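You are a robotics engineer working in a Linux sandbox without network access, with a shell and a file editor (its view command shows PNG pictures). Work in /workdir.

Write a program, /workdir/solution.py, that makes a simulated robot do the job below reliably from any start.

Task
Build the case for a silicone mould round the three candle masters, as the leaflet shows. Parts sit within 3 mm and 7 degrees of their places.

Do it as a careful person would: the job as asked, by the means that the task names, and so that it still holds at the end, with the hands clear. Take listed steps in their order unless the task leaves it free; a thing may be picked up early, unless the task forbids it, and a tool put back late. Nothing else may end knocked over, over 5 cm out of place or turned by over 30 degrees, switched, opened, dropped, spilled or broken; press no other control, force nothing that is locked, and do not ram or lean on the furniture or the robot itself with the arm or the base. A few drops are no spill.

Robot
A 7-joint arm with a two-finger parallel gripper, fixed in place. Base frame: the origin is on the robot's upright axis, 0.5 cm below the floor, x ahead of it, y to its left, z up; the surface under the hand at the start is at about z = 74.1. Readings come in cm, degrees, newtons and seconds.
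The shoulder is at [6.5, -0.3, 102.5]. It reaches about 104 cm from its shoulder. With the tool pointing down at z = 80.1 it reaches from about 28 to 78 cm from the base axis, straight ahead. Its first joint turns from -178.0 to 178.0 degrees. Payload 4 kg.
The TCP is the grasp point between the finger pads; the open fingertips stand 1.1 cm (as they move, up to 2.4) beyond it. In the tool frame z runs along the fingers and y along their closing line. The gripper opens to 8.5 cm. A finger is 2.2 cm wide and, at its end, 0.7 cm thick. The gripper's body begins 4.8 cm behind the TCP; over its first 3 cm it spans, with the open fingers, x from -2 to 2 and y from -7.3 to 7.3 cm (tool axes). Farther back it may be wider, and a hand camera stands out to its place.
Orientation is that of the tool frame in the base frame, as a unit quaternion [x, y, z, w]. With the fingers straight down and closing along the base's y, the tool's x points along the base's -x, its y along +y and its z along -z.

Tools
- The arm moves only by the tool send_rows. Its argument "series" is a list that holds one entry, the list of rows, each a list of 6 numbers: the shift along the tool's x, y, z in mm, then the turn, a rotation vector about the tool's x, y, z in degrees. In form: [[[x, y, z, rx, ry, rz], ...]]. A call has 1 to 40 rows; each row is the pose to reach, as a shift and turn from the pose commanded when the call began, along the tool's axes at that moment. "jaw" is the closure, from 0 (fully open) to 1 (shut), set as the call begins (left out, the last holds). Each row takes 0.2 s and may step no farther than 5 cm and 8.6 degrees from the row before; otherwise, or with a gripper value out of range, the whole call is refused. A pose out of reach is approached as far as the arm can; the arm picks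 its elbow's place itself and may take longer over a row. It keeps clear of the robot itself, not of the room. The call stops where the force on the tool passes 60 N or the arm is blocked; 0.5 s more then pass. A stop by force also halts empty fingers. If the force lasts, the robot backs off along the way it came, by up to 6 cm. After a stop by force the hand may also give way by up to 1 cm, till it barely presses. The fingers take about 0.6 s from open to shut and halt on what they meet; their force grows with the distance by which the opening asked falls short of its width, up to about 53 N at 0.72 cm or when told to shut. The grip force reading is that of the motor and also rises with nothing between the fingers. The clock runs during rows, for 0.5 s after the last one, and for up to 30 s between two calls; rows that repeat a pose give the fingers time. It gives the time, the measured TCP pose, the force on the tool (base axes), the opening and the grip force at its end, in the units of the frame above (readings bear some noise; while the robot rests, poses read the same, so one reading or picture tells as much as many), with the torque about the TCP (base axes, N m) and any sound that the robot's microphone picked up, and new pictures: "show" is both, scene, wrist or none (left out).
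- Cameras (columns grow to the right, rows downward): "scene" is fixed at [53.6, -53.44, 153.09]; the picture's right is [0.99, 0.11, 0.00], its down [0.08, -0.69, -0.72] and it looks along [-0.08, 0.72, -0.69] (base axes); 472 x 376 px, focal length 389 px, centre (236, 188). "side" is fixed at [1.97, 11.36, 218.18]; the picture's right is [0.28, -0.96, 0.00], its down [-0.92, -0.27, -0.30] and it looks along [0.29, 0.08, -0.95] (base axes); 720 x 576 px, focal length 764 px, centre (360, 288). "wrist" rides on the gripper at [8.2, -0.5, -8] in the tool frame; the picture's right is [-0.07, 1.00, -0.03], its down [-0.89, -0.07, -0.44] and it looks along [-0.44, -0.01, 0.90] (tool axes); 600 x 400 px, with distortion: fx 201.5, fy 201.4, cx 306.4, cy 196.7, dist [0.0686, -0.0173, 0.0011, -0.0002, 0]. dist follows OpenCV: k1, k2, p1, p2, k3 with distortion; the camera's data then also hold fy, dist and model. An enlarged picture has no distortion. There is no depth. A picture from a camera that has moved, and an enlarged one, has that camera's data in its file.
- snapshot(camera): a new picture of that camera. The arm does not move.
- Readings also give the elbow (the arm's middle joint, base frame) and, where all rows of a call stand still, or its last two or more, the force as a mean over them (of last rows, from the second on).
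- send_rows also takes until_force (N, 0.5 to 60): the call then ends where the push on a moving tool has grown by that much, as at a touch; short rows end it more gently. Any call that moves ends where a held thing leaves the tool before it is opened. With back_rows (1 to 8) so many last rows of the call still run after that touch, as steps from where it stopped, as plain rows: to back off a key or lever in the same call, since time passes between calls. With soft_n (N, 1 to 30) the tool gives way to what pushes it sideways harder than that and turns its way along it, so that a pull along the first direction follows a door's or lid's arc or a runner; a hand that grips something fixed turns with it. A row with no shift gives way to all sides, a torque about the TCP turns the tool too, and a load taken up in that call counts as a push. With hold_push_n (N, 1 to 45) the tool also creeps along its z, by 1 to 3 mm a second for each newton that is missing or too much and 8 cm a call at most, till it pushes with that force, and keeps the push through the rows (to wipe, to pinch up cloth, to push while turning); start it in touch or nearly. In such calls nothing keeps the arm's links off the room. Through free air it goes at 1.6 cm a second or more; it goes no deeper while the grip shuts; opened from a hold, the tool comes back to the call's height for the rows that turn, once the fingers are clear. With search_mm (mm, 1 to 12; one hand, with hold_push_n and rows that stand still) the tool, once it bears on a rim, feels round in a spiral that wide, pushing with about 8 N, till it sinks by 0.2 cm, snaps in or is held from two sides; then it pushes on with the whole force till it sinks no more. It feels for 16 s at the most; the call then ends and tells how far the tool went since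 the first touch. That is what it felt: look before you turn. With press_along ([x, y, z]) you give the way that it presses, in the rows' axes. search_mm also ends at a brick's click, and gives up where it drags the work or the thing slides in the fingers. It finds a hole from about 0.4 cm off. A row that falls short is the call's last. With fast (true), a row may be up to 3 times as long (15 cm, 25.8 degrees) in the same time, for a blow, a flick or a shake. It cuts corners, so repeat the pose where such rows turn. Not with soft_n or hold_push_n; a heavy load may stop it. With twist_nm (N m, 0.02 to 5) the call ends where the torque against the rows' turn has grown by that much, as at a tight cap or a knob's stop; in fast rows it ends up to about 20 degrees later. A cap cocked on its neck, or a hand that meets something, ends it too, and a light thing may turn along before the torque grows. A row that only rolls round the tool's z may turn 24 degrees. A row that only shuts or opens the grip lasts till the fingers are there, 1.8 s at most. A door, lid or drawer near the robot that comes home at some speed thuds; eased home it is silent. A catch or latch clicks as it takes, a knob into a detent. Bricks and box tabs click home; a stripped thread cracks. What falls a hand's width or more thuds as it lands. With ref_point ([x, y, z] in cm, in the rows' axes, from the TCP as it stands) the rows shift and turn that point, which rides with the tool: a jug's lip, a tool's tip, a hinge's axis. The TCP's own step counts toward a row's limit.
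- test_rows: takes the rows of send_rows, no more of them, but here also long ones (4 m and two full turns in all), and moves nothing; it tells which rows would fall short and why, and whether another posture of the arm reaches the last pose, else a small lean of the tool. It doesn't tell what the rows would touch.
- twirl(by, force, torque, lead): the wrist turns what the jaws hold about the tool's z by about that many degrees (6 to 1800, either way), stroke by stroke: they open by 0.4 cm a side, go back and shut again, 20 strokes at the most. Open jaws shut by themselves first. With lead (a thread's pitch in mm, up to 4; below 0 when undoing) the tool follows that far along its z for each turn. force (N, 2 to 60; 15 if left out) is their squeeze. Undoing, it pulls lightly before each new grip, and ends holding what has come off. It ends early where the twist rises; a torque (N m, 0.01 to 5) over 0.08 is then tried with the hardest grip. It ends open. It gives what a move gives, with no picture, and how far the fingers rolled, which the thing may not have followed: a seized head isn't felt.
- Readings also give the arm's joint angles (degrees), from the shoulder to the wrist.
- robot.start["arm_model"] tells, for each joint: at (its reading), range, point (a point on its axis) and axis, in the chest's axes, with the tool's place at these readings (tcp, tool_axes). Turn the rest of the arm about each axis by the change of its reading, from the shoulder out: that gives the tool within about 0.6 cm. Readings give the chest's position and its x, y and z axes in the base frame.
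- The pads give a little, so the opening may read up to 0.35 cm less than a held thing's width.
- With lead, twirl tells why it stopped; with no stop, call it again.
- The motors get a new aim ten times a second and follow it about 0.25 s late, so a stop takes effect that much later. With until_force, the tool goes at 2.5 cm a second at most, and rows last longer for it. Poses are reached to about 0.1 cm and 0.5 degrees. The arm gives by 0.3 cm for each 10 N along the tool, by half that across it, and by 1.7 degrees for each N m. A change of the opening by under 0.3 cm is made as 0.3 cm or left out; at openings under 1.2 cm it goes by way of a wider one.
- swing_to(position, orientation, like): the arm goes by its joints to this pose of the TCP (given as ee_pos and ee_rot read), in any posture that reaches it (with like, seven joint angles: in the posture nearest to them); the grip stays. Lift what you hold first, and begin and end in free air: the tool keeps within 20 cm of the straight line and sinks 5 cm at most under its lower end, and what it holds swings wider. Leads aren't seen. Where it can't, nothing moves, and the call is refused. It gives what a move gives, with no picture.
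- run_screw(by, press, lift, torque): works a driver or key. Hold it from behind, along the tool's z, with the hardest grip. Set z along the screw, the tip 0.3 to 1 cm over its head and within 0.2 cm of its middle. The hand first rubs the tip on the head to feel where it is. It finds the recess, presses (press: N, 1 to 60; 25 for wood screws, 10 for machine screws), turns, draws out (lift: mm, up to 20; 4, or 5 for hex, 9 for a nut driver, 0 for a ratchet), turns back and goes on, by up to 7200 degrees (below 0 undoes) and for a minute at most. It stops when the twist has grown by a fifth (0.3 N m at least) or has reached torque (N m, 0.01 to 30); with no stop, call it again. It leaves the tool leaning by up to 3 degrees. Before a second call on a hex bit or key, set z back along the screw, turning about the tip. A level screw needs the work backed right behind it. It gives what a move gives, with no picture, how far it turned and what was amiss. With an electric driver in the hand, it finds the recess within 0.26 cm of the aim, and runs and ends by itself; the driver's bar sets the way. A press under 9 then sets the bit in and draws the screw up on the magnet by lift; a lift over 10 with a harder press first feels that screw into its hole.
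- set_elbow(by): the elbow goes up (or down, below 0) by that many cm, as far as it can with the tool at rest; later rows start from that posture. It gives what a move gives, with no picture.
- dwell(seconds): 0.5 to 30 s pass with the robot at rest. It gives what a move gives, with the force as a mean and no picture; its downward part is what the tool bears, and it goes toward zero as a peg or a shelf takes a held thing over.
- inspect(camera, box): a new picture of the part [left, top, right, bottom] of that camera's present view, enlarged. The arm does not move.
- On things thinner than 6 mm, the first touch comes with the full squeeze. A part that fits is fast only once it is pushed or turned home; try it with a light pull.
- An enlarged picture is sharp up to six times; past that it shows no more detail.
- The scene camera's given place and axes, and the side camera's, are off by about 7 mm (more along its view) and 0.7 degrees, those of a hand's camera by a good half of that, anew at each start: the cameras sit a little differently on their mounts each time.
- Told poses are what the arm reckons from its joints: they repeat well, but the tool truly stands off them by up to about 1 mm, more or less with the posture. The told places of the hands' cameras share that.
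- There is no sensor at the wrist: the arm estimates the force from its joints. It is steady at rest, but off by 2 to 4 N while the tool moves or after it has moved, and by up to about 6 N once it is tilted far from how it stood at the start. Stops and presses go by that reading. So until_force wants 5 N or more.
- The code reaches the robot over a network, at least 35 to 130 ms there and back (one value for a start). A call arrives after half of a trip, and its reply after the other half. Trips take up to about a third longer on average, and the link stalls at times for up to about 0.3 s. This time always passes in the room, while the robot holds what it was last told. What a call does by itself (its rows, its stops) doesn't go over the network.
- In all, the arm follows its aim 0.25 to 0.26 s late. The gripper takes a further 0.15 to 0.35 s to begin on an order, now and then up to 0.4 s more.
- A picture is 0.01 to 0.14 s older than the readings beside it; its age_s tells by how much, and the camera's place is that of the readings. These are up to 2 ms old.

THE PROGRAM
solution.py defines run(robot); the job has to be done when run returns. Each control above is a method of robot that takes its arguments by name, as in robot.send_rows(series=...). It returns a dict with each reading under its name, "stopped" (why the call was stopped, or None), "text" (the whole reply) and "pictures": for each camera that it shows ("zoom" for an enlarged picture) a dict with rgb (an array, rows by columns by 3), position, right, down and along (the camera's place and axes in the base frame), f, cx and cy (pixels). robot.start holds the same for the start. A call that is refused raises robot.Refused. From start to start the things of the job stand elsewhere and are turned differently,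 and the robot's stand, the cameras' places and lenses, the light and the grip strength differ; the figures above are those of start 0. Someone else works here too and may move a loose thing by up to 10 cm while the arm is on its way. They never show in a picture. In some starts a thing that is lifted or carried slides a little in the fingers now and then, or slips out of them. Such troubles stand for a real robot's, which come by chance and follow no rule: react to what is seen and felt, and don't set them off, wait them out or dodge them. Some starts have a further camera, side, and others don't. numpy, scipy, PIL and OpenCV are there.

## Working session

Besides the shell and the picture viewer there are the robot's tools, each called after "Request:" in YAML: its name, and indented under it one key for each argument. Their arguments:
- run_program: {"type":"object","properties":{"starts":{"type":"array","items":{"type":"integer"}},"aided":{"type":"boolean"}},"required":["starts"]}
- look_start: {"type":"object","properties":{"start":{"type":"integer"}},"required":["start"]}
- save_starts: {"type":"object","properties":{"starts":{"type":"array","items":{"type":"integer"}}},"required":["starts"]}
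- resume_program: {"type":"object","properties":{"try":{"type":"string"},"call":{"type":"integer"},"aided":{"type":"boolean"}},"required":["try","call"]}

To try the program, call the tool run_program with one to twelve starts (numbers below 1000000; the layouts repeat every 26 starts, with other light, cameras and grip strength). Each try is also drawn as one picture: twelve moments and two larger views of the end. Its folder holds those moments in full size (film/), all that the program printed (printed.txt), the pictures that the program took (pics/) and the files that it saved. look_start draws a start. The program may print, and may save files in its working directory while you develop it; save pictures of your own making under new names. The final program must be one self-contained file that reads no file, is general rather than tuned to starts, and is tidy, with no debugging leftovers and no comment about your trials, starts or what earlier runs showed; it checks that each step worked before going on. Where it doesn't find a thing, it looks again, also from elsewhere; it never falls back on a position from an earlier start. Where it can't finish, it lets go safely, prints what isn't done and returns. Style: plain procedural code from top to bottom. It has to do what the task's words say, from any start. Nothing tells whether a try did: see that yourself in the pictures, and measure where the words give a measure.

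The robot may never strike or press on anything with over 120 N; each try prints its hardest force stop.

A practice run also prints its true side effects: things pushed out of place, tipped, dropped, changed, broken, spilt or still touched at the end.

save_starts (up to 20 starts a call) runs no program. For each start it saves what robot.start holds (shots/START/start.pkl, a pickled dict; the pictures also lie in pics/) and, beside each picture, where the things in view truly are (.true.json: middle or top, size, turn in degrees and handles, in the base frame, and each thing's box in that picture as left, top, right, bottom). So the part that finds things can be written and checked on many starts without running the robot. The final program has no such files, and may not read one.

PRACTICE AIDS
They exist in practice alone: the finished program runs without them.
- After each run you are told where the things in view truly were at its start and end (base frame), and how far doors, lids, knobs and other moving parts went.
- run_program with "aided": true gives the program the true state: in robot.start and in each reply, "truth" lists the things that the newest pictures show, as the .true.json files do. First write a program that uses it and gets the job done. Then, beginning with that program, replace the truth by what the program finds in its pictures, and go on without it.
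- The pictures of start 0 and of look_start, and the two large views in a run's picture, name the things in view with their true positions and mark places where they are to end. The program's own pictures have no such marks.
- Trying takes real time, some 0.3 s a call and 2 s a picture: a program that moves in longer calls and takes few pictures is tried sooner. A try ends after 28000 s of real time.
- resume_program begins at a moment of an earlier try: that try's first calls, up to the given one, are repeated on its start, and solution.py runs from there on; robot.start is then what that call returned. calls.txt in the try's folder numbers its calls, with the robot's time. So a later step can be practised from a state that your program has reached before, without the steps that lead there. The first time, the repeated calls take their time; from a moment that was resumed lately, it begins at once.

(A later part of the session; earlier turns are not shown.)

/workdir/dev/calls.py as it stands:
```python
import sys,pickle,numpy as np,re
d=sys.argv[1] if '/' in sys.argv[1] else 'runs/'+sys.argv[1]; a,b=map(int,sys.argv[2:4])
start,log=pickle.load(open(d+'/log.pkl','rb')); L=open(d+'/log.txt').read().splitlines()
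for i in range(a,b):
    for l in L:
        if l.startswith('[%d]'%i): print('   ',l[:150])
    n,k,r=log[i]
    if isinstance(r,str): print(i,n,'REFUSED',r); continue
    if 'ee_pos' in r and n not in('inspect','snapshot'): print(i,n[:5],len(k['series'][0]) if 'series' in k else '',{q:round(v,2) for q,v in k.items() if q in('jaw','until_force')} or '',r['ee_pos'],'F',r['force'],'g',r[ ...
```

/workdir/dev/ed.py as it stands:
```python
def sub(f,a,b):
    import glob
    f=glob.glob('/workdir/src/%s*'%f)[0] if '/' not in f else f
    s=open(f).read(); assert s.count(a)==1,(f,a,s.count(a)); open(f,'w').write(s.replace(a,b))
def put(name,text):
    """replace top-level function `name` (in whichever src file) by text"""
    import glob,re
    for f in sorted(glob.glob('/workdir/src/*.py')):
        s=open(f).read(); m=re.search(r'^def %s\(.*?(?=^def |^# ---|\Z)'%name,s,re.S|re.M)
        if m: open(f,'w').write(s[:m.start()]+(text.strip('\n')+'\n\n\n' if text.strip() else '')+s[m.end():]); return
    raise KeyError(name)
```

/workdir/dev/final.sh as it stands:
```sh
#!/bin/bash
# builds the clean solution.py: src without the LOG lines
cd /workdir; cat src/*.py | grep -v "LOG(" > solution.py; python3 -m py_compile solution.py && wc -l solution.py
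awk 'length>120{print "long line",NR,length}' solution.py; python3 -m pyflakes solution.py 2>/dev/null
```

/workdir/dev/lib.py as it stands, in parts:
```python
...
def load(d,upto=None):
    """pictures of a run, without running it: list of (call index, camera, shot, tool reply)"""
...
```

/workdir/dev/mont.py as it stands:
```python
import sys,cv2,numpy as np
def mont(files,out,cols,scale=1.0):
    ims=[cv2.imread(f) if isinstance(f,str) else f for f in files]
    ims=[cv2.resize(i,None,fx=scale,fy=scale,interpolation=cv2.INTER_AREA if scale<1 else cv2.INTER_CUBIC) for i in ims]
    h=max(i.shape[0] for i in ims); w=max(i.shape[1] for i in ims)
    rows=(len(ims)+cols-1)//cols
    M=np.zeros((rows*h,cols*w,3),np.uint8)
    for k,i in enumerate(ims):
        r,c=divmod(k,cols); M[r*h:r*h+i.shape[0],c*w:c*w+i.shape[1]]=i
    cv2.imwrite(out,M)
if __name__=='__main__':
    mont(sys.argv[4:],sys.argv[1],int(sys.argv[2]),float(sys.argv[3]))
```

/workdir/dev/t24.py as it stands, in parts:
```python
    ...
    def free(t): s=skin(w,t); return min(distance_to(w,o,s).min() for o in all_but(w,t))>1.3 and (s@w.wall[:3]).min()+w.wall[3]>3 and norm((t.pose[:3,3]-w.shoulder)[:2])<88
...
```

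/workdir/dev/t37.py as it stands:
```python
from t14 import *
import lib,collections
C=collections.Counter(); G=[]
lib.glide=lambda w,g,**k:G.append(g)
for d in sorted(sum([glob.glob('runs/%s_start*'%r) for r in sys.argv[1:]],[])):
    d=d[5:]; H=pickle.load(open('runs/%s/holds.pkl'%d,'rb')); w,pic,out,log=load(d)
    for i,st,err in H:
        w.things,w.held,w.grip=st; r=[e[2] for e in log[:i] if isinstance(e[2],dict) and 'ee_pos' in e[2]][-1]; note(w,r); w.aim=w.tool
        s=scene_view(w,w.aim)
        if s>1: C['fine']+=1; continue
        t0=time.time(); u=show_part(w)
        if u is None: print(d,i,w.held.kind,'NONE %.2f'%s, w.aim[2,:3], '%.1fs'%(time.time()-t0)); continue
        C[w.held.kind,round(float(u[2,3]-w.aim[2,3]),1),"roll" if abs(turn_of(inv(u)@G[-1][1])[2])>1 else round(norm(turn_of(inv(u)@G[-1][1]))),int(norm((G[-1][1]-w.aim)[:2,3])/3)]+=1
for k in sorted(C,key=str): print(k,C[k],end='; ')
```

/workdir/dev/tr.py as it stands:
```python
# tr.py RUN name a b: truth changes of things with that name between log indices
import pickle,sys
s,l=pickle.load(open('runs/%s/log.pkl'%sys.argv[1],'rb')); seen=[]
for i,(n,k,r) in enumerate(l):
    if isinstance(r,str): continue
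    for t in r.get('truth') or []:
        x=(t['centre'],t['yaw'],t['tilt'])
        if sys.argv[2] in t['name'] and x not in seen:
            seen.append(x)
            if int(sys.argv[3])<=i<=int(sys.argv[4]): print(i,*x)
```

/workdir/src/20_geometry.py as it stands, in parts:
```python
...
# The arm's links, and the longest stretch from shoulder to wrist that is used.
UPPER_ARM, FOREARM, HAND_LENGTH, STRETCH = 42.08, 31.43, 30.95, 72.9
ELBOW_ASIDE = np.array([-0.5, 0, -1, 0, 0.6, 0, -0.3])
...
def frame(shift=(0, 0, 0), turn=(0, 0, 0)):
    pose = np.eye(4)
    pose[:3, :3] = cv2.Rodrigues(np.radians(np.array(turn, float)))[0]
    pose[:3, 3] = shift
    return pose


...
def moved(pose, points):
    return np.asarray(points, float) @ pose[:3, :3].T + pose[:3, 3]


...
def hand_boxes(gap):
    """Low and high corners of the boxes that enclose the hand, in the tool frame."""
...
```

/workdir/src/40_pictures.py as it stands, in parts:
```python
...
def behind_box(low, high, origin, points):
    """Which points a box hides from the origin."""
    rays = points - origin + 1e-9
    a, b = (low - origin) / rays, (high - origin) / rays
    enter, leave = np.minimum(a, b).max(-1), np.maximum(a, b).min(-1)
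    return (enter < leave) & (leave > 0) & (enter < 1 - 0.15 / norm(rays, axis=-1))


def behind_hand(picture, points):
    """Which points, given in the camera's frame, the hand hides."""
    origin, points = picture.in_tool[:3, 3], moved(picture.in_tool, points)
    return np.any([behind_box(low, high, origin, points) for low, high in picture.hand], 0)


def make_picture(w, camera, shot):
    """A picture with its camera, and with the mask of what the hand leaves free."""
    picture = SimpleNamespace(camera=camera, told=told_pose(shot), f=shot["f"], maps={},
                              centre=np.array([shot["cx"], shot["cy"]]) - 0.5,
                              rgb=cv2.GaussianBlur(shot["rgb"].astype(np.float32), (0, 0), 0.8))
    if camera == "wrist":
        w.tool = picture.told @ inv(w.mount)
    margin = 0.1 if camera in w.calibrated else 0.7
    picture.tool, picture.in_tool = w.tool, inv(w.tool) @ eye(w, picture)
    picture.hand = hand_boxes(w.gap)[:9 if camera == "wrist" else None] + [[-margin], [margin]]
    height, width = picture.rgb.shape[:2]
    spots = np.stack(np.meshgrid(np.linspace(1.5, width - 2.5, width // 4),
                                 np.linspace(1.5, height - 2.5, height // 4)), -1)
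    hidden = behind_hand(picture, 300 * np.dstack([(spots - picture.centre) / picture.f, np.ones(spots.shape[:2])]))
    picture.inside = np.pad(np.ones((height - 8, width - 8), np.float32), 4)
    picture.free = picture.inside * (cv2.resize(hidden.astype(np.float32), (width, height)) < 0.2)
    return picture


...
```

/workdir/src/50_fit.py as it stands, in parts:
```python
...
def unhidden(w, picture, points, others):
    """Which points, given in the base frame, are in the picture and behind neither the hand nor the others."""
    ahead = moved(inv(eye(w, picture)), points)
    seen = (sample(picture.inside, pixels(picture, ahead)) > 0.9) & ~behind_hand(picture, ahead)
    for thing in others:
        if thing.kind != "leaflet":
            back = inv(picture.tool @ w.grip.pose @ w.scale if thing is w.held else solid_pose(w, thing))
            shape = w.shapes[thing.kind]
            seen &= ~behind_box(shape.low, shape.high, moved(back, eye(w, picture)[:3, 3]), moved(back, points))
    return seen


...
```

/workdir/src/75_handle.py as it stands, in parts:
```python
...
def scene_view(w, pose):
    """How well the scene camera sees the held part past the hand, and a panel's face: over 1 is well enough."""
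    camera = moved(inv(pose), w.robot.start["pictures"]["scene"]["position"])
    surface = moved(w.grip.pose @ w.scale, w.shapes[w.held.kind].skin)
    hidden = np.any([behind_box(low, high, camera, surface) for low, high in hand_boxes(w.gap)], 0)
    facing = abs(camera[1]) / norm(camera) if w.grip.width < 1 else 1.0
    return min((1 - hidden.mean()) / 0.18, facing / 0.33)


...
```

View /workdir/pics/m1.png

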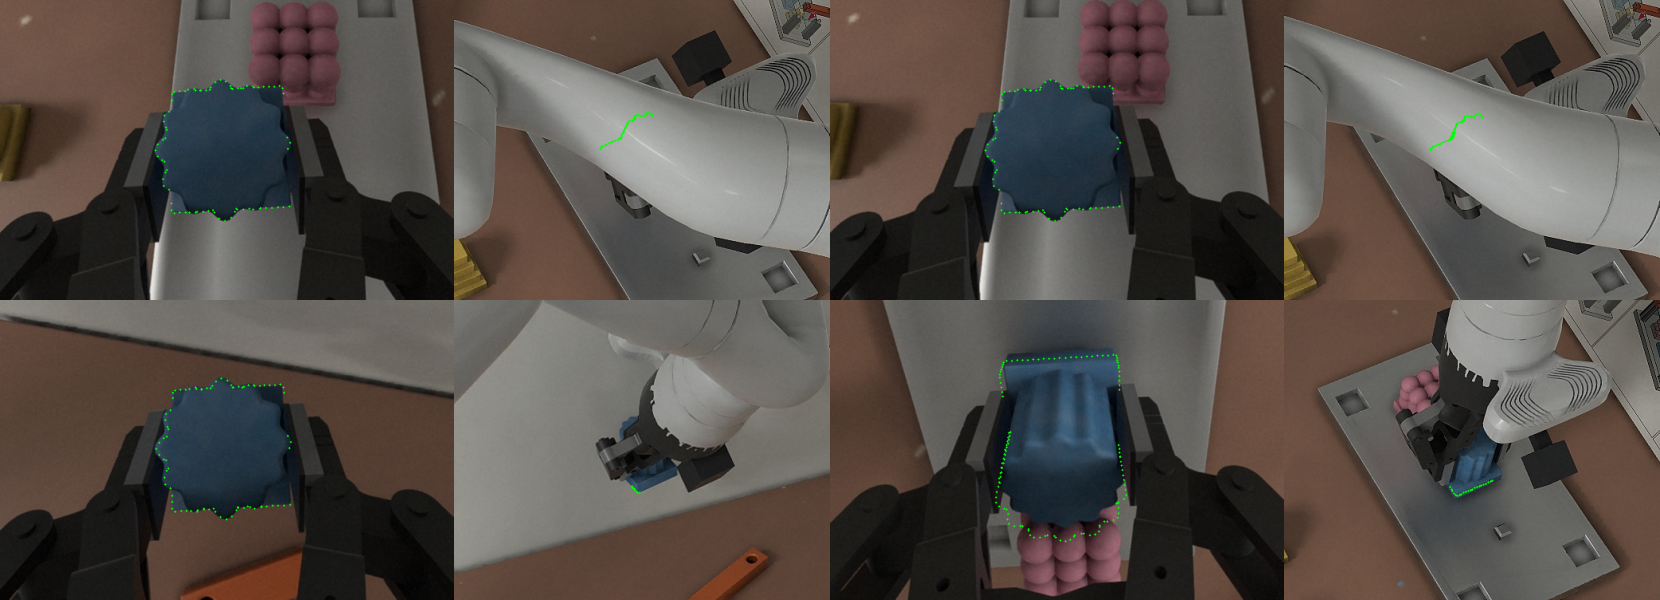

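```bash
cd /workdir && grep -n "behind_hand\|\.hand\b\|in_tool" src/*.py; python3 - <<'E'
import sys; sys.path.insert(0,'dev')
from ed import *
put('behind_hand','''def arm_points(w, pose):
    """Points along the upper arm and the forearm, in the frame of the tool at this pose."""
    shoulder, elbow = moved(inv(pose), [w.shoulder, w.reply["elbow"]])
    return np.vstack([np.linspace(shoulder, elbow, 14), np.linspace(elbow, (0, 0, -HAND_LENGTH), 11)])


def behind_robot(hand, arm, origin, points):
    """Which points the hand's boxes or the arm hide from the origin, all in the tool frame."""
    rays, arm = points - origin, arm - origin
    along = rays @ arm.T / norm(rays, axis=-1, keepdims=True)
    behind_arm = ((arm ** 2).sum(1) - along ** 2 < ARM_RADIUS ** 2).any(-1)
    return np.any([behind_arm] + [behind_box(low, high, origin, points) for low, high in hand], 0)


def robot_hides(picture, points):
    """Which points, given in the camera's frame, the robot hides in this picture."""
    return behind_robot(picture.hand, picture.arm, picture.in_tool[:3, 3], moved(picture.in_tool, points))
''')
sub('10','UPPER_ARM, FOREARM, HAND_LENGTH, STRETCH = 42.08, 31.43, 30.95, 72.9','UPPER_ARM, FOREARM, HAND_LENGTH, ARM_RADIUS, STRETCH = 42.08, 31.43, 30.95, 6.0, 72.9')
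sub('40','''"""A picture with its camera, and with the mask of what the hand leaves free."""''','''"""A picture with its camera, and with the mask of what the robot leaves free."""''')
sub('40','''    height, width = picture.rgb.shape[:2]
''','''    picture.arm = np.zeros((0, 3)) if camera == "wrist" else arm_points(w, w.tool)
    height, width = picture.rgb.shape[:2]
''')
sub('40','hidden = behind_hand(','hidden = robot_hides(')
sub('50','~behind_hand(','~robot_hides(')
sub('50','behind neither the hand nor','behind neither the robot nor')
sub('75','''    hidden = np.any([behind_box(low, high, camera, surface) for low, high in hand_boxes(w.gap)], 0)
''','''    hidden = behind_robot(hand_boxes(w.gap), arm_points(w, pose), camera, surface)
''')
sub('75','sees the held part past the hand,','sees the held part past the robot,')
E
dev/final.sh
cat > dev/t40.py <<'E'
# scene pictures with the arm mask: those where the arm mask covers a fair share
from lib import *
ims=[]
for d in sys.argv[1:]:
    w,pic,out,log=load(d); n=0
    for j,o in enumerate(out):
        if o[1]!='scene': continue
        p=pic(j); h,wd=p.free.shape
        sp=np.stack(np.meshgrid(np.arange(wd),np.arange(h)),-1); pts=300*np.dstack([(sp-p.centre)/p.f,np.ones((h,wd))])
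        p.hand=p.hand[:0]; m=robot_hides(p,pts[::4,::4])
        if m.mean()>0.12 and (n:=n+1)%3==1 and n<11:
            im=np.ascontiguousarray(p.raw[:,:,::-1]); cv2.drawContours(im,cv2.findContours((p.free>.5).astype('uint8'),cv2.RETR_LIST,cv2.CHAIN_APPROX_NONE)[0],-1,(0,255,0),2); ims.append(cv2.resize(im,(260,207),interpolation=cv2.INTER_AREA))
mont(ims[:20],'pics/m1.png',5); print(len(ims))
E
python3 dev/t40.py 035_start{291,237,280,298,294}
```

```text
src/40_pictures.py:35:def behind_hand(picture, points):
src/40_pictures.py:37:    origin, points = picture.in_tool[:3, 3], moved(picture.in_tool, points)
src/40_pictures.py:38:    return np.any([behind_box(low, high, origin, points) for low, high in picture.hand], 0)
src/40_pictures.py:49:    picture.tool, picture.in_tool = w.tool, inv(w.tool) @ eye(w, picture)
src/40_pictures.py:50:    picture.hand = hand_boxes(w.gap)[:9 if camera == "wrist" else None] + [[-margin], [margin]]
src/40_pictures.py:54:    hidden = behind_hand(picture, 300 * np.dstack([(spots - picture.centre) / picture.f, np.ones(spots.shape[:2])]))
src/50_fit.py:15:    seen = (sample(picture.inside, pixels(picture, ahead)) > 0.9) & ~behind_hand(picture, ahead)
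1980 solution.pyTraceback (most recent call last):
  File "<stdin>", line 21, in <module>
  File "/workdir/dev/ed.py", line 4, in sub
    s=open(f).read(); assert s.count(a)==1,(f,a,s.count(a)); open(f,'w').write(s.replace(a,b))
                             ^^^^^^^^^^^^^
AssertionError: ('/workdir/src/10_head.py', 'UPPER_ARM, FOREARM, HAND_LENGTH, STRETCH = 42.08, 31.43, 30.95, 72.9', 0)
Traceback (most recent call last):
  File "/workdir/dev/t40.py", line 8, in <module>
    p=pic(j); h,wd=p.free.shape
  File "/workdir/dev/lib.py", line 35, in pic
    p=make_picture(w,c,{**shot,'rgb':raw}); p.raw=raw; p.tool=w.tool; p.gap=w.gap; p.call=i; return p
  File "/workdir/src/40_pictures.py", line 67, in make_picture
    hidden = behind_hand(picture, 300 * np.dstack([(spots - picture.centre) / picture.f, np.ones(spots.shape[:2])]))
             ^^^^^^^^^^^
NameError: name 'behind_hand' is not defined. Did you mean: 'behind_box'?
```

```bash
cd /workdir && python3 - <<'E'
import sys; sys.path.insert(0,'dev')
from ed import *
sub('20','UPPER_ARM, FOREARM, HAND_LENGTH, STRETCH = 42.08, 31.43, 30.95, 72.9','UPPER_ARM, FOREARM, HAND_LENGTH, ARM_RADIUS, STRETCH = 42.08, 31.43, 30.95, 6.0, 72.9')
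sub('40','''"""A picture with its camera, and with the mask of what the hand leaves free."""''','''"""A picture with its camera, and with the mask of what the robot leaves free."""''')
sub('40','''    height, width = picture.rgb.shape[:2]
''','''    picture.arm = np.zeros((0, 3)) if camera == "wrist" else arm_points(w, w.tool)
    height, width = picture.rgb.shape[:2]
''')
sub('40','hidden = behind_hand(','hidden = robot_hides(')
sub('50','~behind_hand(','~robot_hides(')
sub('50','behind neither the hand nor','behind neither the robot nor')
sub('75','''    hidden = np.any([behind_box(low, high, camera, surface) for low, high in hand_boxes(w.gap)], 0)
''','''    hidden = behind_robot(hand_boxes(w.gap), arm_points(w, pose), camera, surface)
''')
sub('75','sees the held part past the hand,','sees the held part past the robot,')
E
dev/final.sh; python3 dev/t40.py 035_start{291,237,280,298,294}
```

```text
1981 solution.py
6
```

View /workdir/pics/m1.png

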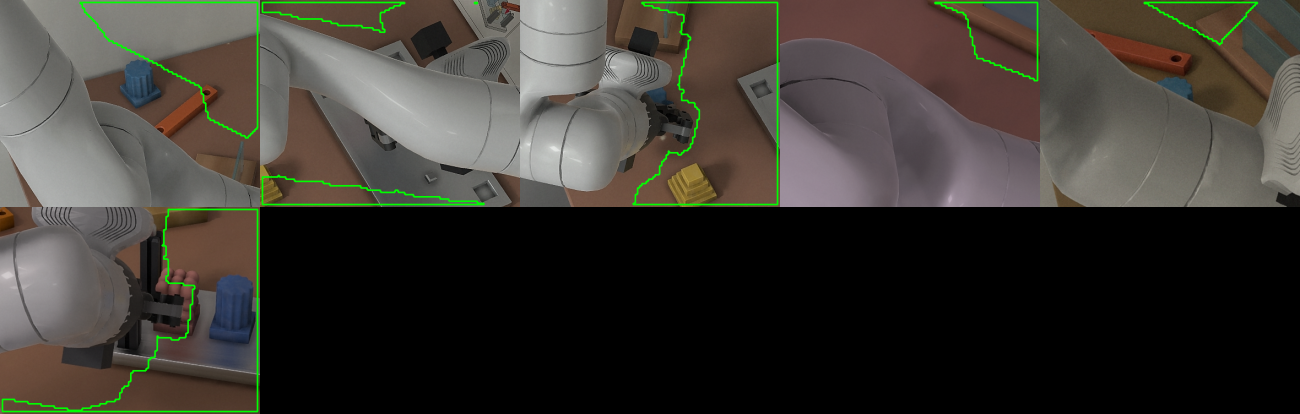

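```bash
cd /workdir && python3 dev/t37.py 028 029 030 032 034 035 | grep NONE; python3 dev/tr.py 035_start237 tie 385 442; python3 dev/calls.py runs/035_start237 411 431 | cut -c1-110
```

```text
028_start239 84 fluted NONE 0.49 [-0.25  0.   -0.97] 0.1s
028_start239 303 short NONE 0.00 [-0.    0.01 -1.  ] 0.1s
029_start253 110 stepped NONE 0.02 [-0.26  0.   -0.97] 0.1s
030_start256 98 fluted NONE 0.18 [ 0. -0. -1.] 0.1s
032_start278 224 long NONE 0.14 [ 0.29 -0.01 -0.96] 0.1s
032_start278 241 long NONE 0.22 [ 0.54  0.   -0.84] 0.1s
034_start281 332 short NONE 0.07 [ 0.64  0.   -0.77] 0.1s
034_start290 307 long NONE 0.00 [-0.84 -0.   -0.55] 0.1s
035_start239 102 fluted NONE 0.06 [ 0.64  0.   -0.77] 0.1s
035_start239 108 fluted NONE 0.00 [ 0.65  0.   -0.76] 0.1s
035_start239 346 short NONE 0.00 [-0.  0. -1.] 0.1s
035_start291 100 fluted NONE 0.16 [ 0.64  0.   -0.77] 0.1s
035_start291 106 fluted NONE 0.00 [ 0.64 -0.   -0.76] 0.1s
035_start291 114 fluted NONE 0.00 [ 0.65 -0.   -0.76] 0.1s
035_start291 121 fluted NONE 0.00 [ 0.64 -0.   -0.76] 0.1s
394 [23.4, 69.4, 72.9] -70.0 1
395 [23.4, 69.4, 84.0] -70.0 1
398 [26.0, 65.3, 84.1] -70.0 0
399 [53.1, 16.6, 83.8] -129.0 11
400 [53.2, 16.8, 82.0] -129.0 11
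402 [53.4, 16.4, 83.6] -132.0 17
404 [53.4, 16.5, 83.6] -132.0 17
405 [53.3, 16.8, 83.6] -129.0 11
406 [53.2, 16.8, 82.1] -129.0 7
407 [53.2, 16.9, 82.1] -129.0 7
408 [53.4, 16.3, 83.7] -134.0 18
410 [53.5, 16.3, 83.7] -134.0 18
411 [53.3, 16.9, 83.6] -129.0 7
412 [53.3, 16.9, 81.7] -129.0 7
413 [53.4, 16.8, 80.9] -129.0 6
413 [65.2, 30.9, 80.7] 50.0 0
414 [53.4, 16.9, 80.8] -129.0 5
415 [53.1, 16.9, 82.1] -129.0 6
417 [53.4, 16.2, 83.7] -134.0 17
419 [53.4, 16.2, 83.6] -134.0 17
420 [53.2, 16.9, 83.6] -129.0 6
421 [53.3, 17.0, 81.7] -129.0 6
422 [53.4, 16.9, 80.9] -130.0 5
423 [53.3, 16.9, 80.8] -130.0 4
426 [53.2, 16.8, 80.7] -130.0 0
    [411] hold  [-0.01 -0.    0.01] [-0.04  0.    0.03] [97 36] [107  36] rolled
411 send_ 3 {'until_force': 10} [53.08, 16.55, 85.94] F [0.4, 0.2, -0.8] g 2.05 91.4  
412 send_ 4 {'until_force': 7} [53.1, 16.55, 84.04] F [1.6, -2.2, 0.8] g 2.05 91.7  
413 send_ 5 {'until_force': 7} [53.17, 16.49, 83.24] F [1.9, -0.3, -0.1] g 2.05 91.5  stopped in row 5: the fo
    [414] down stopped in row 5: the force on [0.13 0.05 0.48] [1.9, -0.3, -0.1] 2.05
414 send_ 3 {'until_force': 15} [53.14, 16.53, 83.15] F [1.0, 0.1, 1.2] g 2.05 91.5  stopped in row 3: the for
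    [415] PUSH [0.06 0.05 0.39]
415 send_ 1 {'until_force': 10} [52.92, 16.55, 84.46] F [0.6, -1.9, -4.3] g 2.05 91.7  
    [417] base [-0.05  0.06  0.   -0.08] [155] [159]
417 send_ 4 {'until_force': 10} [53.03, 16.45, 86.01] F [1.6, -0.6, -0.7] g 2.05 92.3  
    [420] hold  [-0.01 -0.   -0.  ] [-0.02 -0.07  0.09] [93 36] [106  36] rolled
420 send_ 3 {'until_force': 10} [53.01, 16.53, 85.98] F [0.1, -1.6, -2.2] g 2.05 91.7  
421 send_ 4 {'until_force': 7} [53.11, 16.61, 84.09] F [0.9, 0.5, 1.2] g 2.05 91.9  
422 send_ 5 {'until_force': 7} [53.22, 16.5, 83.24] F [0.5, -1.9, 2.4] g 2.05 91.6  stopped in row 5: the forc
    [423] down stopped in row 5: the force on [0.07 0.1  0.48] [0.5, -1.9, 2.4] 2.05
423 send_ 3 {'until_force': 15} [53.16, 16.59, 83.14] F [0.7, -3.1, 1.0] g 2.05 91.8  stopped in row 3: the fo
    [424] PUSH [0.   0.13 0.38]
    [426] still tie [-0.01  0.02 -0.05  0.08 -0.6  -0.16] [77  0] [90  0]
426 send_ 6 {'jaw': 0.55} [53.13, 16.58, 83.1] F [1.6, -1.3, -1.6] g 3.8 0.0  
427 send_ 3  [53.17, 16.65, 85.7] F [1.5, -2.2, -2.4] g 3.8 0.3  
428 send_ 6 {'jaw': 0.0} [53.11, 16.6, 85.73] F [1.0, -0.4, -1.2] g 8.53 0.1  
```

```bash
cd /workdir && sed -i 's/30.95, 6.0, 72.9/30.95, 5.5, 72.9/' src/20_geometry.py && dev/final.sh && cat > dev/lint.py <<'E'
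import ast,builtins,symtable,re
src=open('/workdir/solution.py').read(); tree=ast.parse(src); top=symtable.symtable(src,'s','exec')
glob={s.get_name() for s in top.get_symbols() if s.is_assigned() or s.is_imported() or s.is_namespace()}
def walk(t):
    for s in t.get_symbols():
        if s.is_global() and s.is_referenced() and s.get_name() not in glob and not hasattr(builtins,s.get_name()): print('undefined',t.get_name(),s.get_name())
    for c in t.get_children(): walk(c)
walk(top)
loads=[n.id for n in ast.walk(tree) if isinstance(n,ast.Name) and isinstance(n.ctx,ast.Load)]
print('unused globals',[g for g in glob if g not in loads and g!='run'])
defs={f.name:f for f in tree.body if isinstance(f,ast.FunctionDef)}
for f in defs.values():
    L={n.id for n in ast.walk(f) if isinstance(n,ast.Name) and isinstance(n.ctx,ast.Load)}
    S={n.id for n in ast.walk(f) if isinstance(n,ast.Name) and isinstance(n.ctx,ast.Store)}|{a.arg for a in f.args.args}
    if S-L-{'_'}: print('unused locals',f.name,S-L-{'_'})
for c in ast.walk(tree):
    if isinstance(c,ast.Call) and isinstance(c.func,ast.Name) and c.func.id in defs and not any(isinstance(a,ast.Starred) for a in c.args):
        a=defs[c.func.id].args; n=len(c.args)+len([k for k in c.keywords if k.arg in [x.arg for x in a.args]])
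        if n<len(a.args)-len(a.defaults) or (len(c.args)>len(a.args) and not a.vararg): print('arity',c.lineno,c.func.id)
print('suspect words',re.findall(r'LOG|truth|open\(|pickle|sleep|dwell|TODO|debug',src), 'blank runs',len(re.findall(r'\n\n\n\n',src)))
E
python3 dev/lint.py; rm -rf /tmp/src036; cp -r src /tmp/src036; ls runs/035_start280 | head -20; ls runs/023_start105
```

```text
1981 solution.py
calls.txt
film
film.png
holds.pkl
log.pkl
log.txt
pics
printed.txt
solution.py
w.pkl
w0.pkl
wr216.pkl
wr224.pkl
wr232.pkl
wr240.pkl
wr251.pkl
wr253.pkl
wr264.pkl
wr451.pkl
calls.txt
film
film.png
pics
printed.txt
solution.py
python3.13: can't open file '/workdir/dev/lint.py': [Errno 2] No such file or directory
```

```bash
cd /workdir; cat > dev/lint.py <<'E'
import ast,builtins,symtable,re
src=open('/workdir/solution.py').read(); tree=ast.parse(src); top=symtable.symtable(src,'s','exec')
glob={s.get_name() for s in top.get_symbols() if s.is_assigned() or s.is_imported() or s.is_namespace()}
def walk(t):
    for s in t.get_symbols():
        if s.is_global() and s.is_referenced() and s.get_name() not in glob and not hasattr(builtins,s.get_name()): print('undefined',t.get_name(),s.get_name())
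    for c in t.get_children(): walk(c)
walk(top)
loads=[n.id for n in ast.walk(tree) if isinstance(n,ast.Name) and isinstance(n.ctx,ast.Load)]
print('unused globals',[g for g in glob if g not in loads and g!='run'])
defs={f.name:f for f in tree.body if isinstance(f,ast.FunctionDef)}
for f in defs.values():
    L={n.id for n in ast.walk(f) if isinstance(n,ast.Name) and isinstance(n.ctx,ast.Load)}
    S={n.id for n in ast.walk(f) if isinstance(n,ast.Name) and isinstance(n.ctx,ast.Store)}|{a.arg for a in f.args.args}
    if S-L-{'_'}: print('unused locals',f.name,S-L-{'_'})
for c in ast.walk(tree):
    if isinstance(c,ast.Call) and isinstance(c.func,ast.Name) and c.func.id in defs and not any(isinstance(a,ast.Starred) for a in c.args):
        a=defs[c.func.id].args; n=len(c.args)+len([k for k in c.keywords if k.arg in [x.arg for x in a.args]])
        if n<len(a.args)-len(a.defaults) or (len(c.args)>len(a.args) and not a.vararg): print('arity',c.lineno,c.func.id)
print('suspect words',re.findall(r'LOG|truth|open\(|pickle|sleep|dwell|TODO|debug',src), 'blank runs',len(re.findall(r'\n\n\n\n',src)))
E
sed -i 's/python3 -m pyflakes solution.py 2>\/dev\/null/python3 dev\/lint.py/' dev/final.sh; dev/final.sh; cat dev/slips.py; head -5 runs/023_start105/calls.txt | cut -c1-250; cat runs/023_start105/printed.txt | cut -c1-300
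```

```text
1981 solution.py
unused globals []
suspect words [] blank runs 0
import sys,glob,pickle,re,numpy as np
N=0
for d in sorted(sum([glob.glob('/workdir/runs/%s_start*'%r) for r in sys.argv[1:]],[])):
    start,log=pickle.load(open(d+'/log.pkl','rb')); L=open(d+'/log.txt').read(); plans=[(int(a),b) for a,b in re.findall(r'\[(\d+)\] == (\w+)',L)]; N+=1; out=[]
    for i,(n,k,r) in enumerate(log):
        if not isinstance(r,str) and 'left the tool' in (r.get('stopped') or ''):
            p=[p for p in plans if p[0]<=i][-1]; s=[m for m in re.findall(r'\[(\d+)\] search %s \S+ (.*)'%p[1],L) if i<int(m[0])<i+20]
            out.append('%s@%d+%d %s g%.1f %s'%(p[1],i,i-p[0],n[:5],r['finger_gap'],re.sub(r'\s+','',s[0][1].split('array')[-1])[1:-2] if s else '-'))
    if out: print(d[-12:],out)
print(N)
1 11.4 s swing_to
2 11.4 s inspect
3 15.1 s swing_to
4 15.1 s inspect
5 18.4 s swing_to
The case is built.
```

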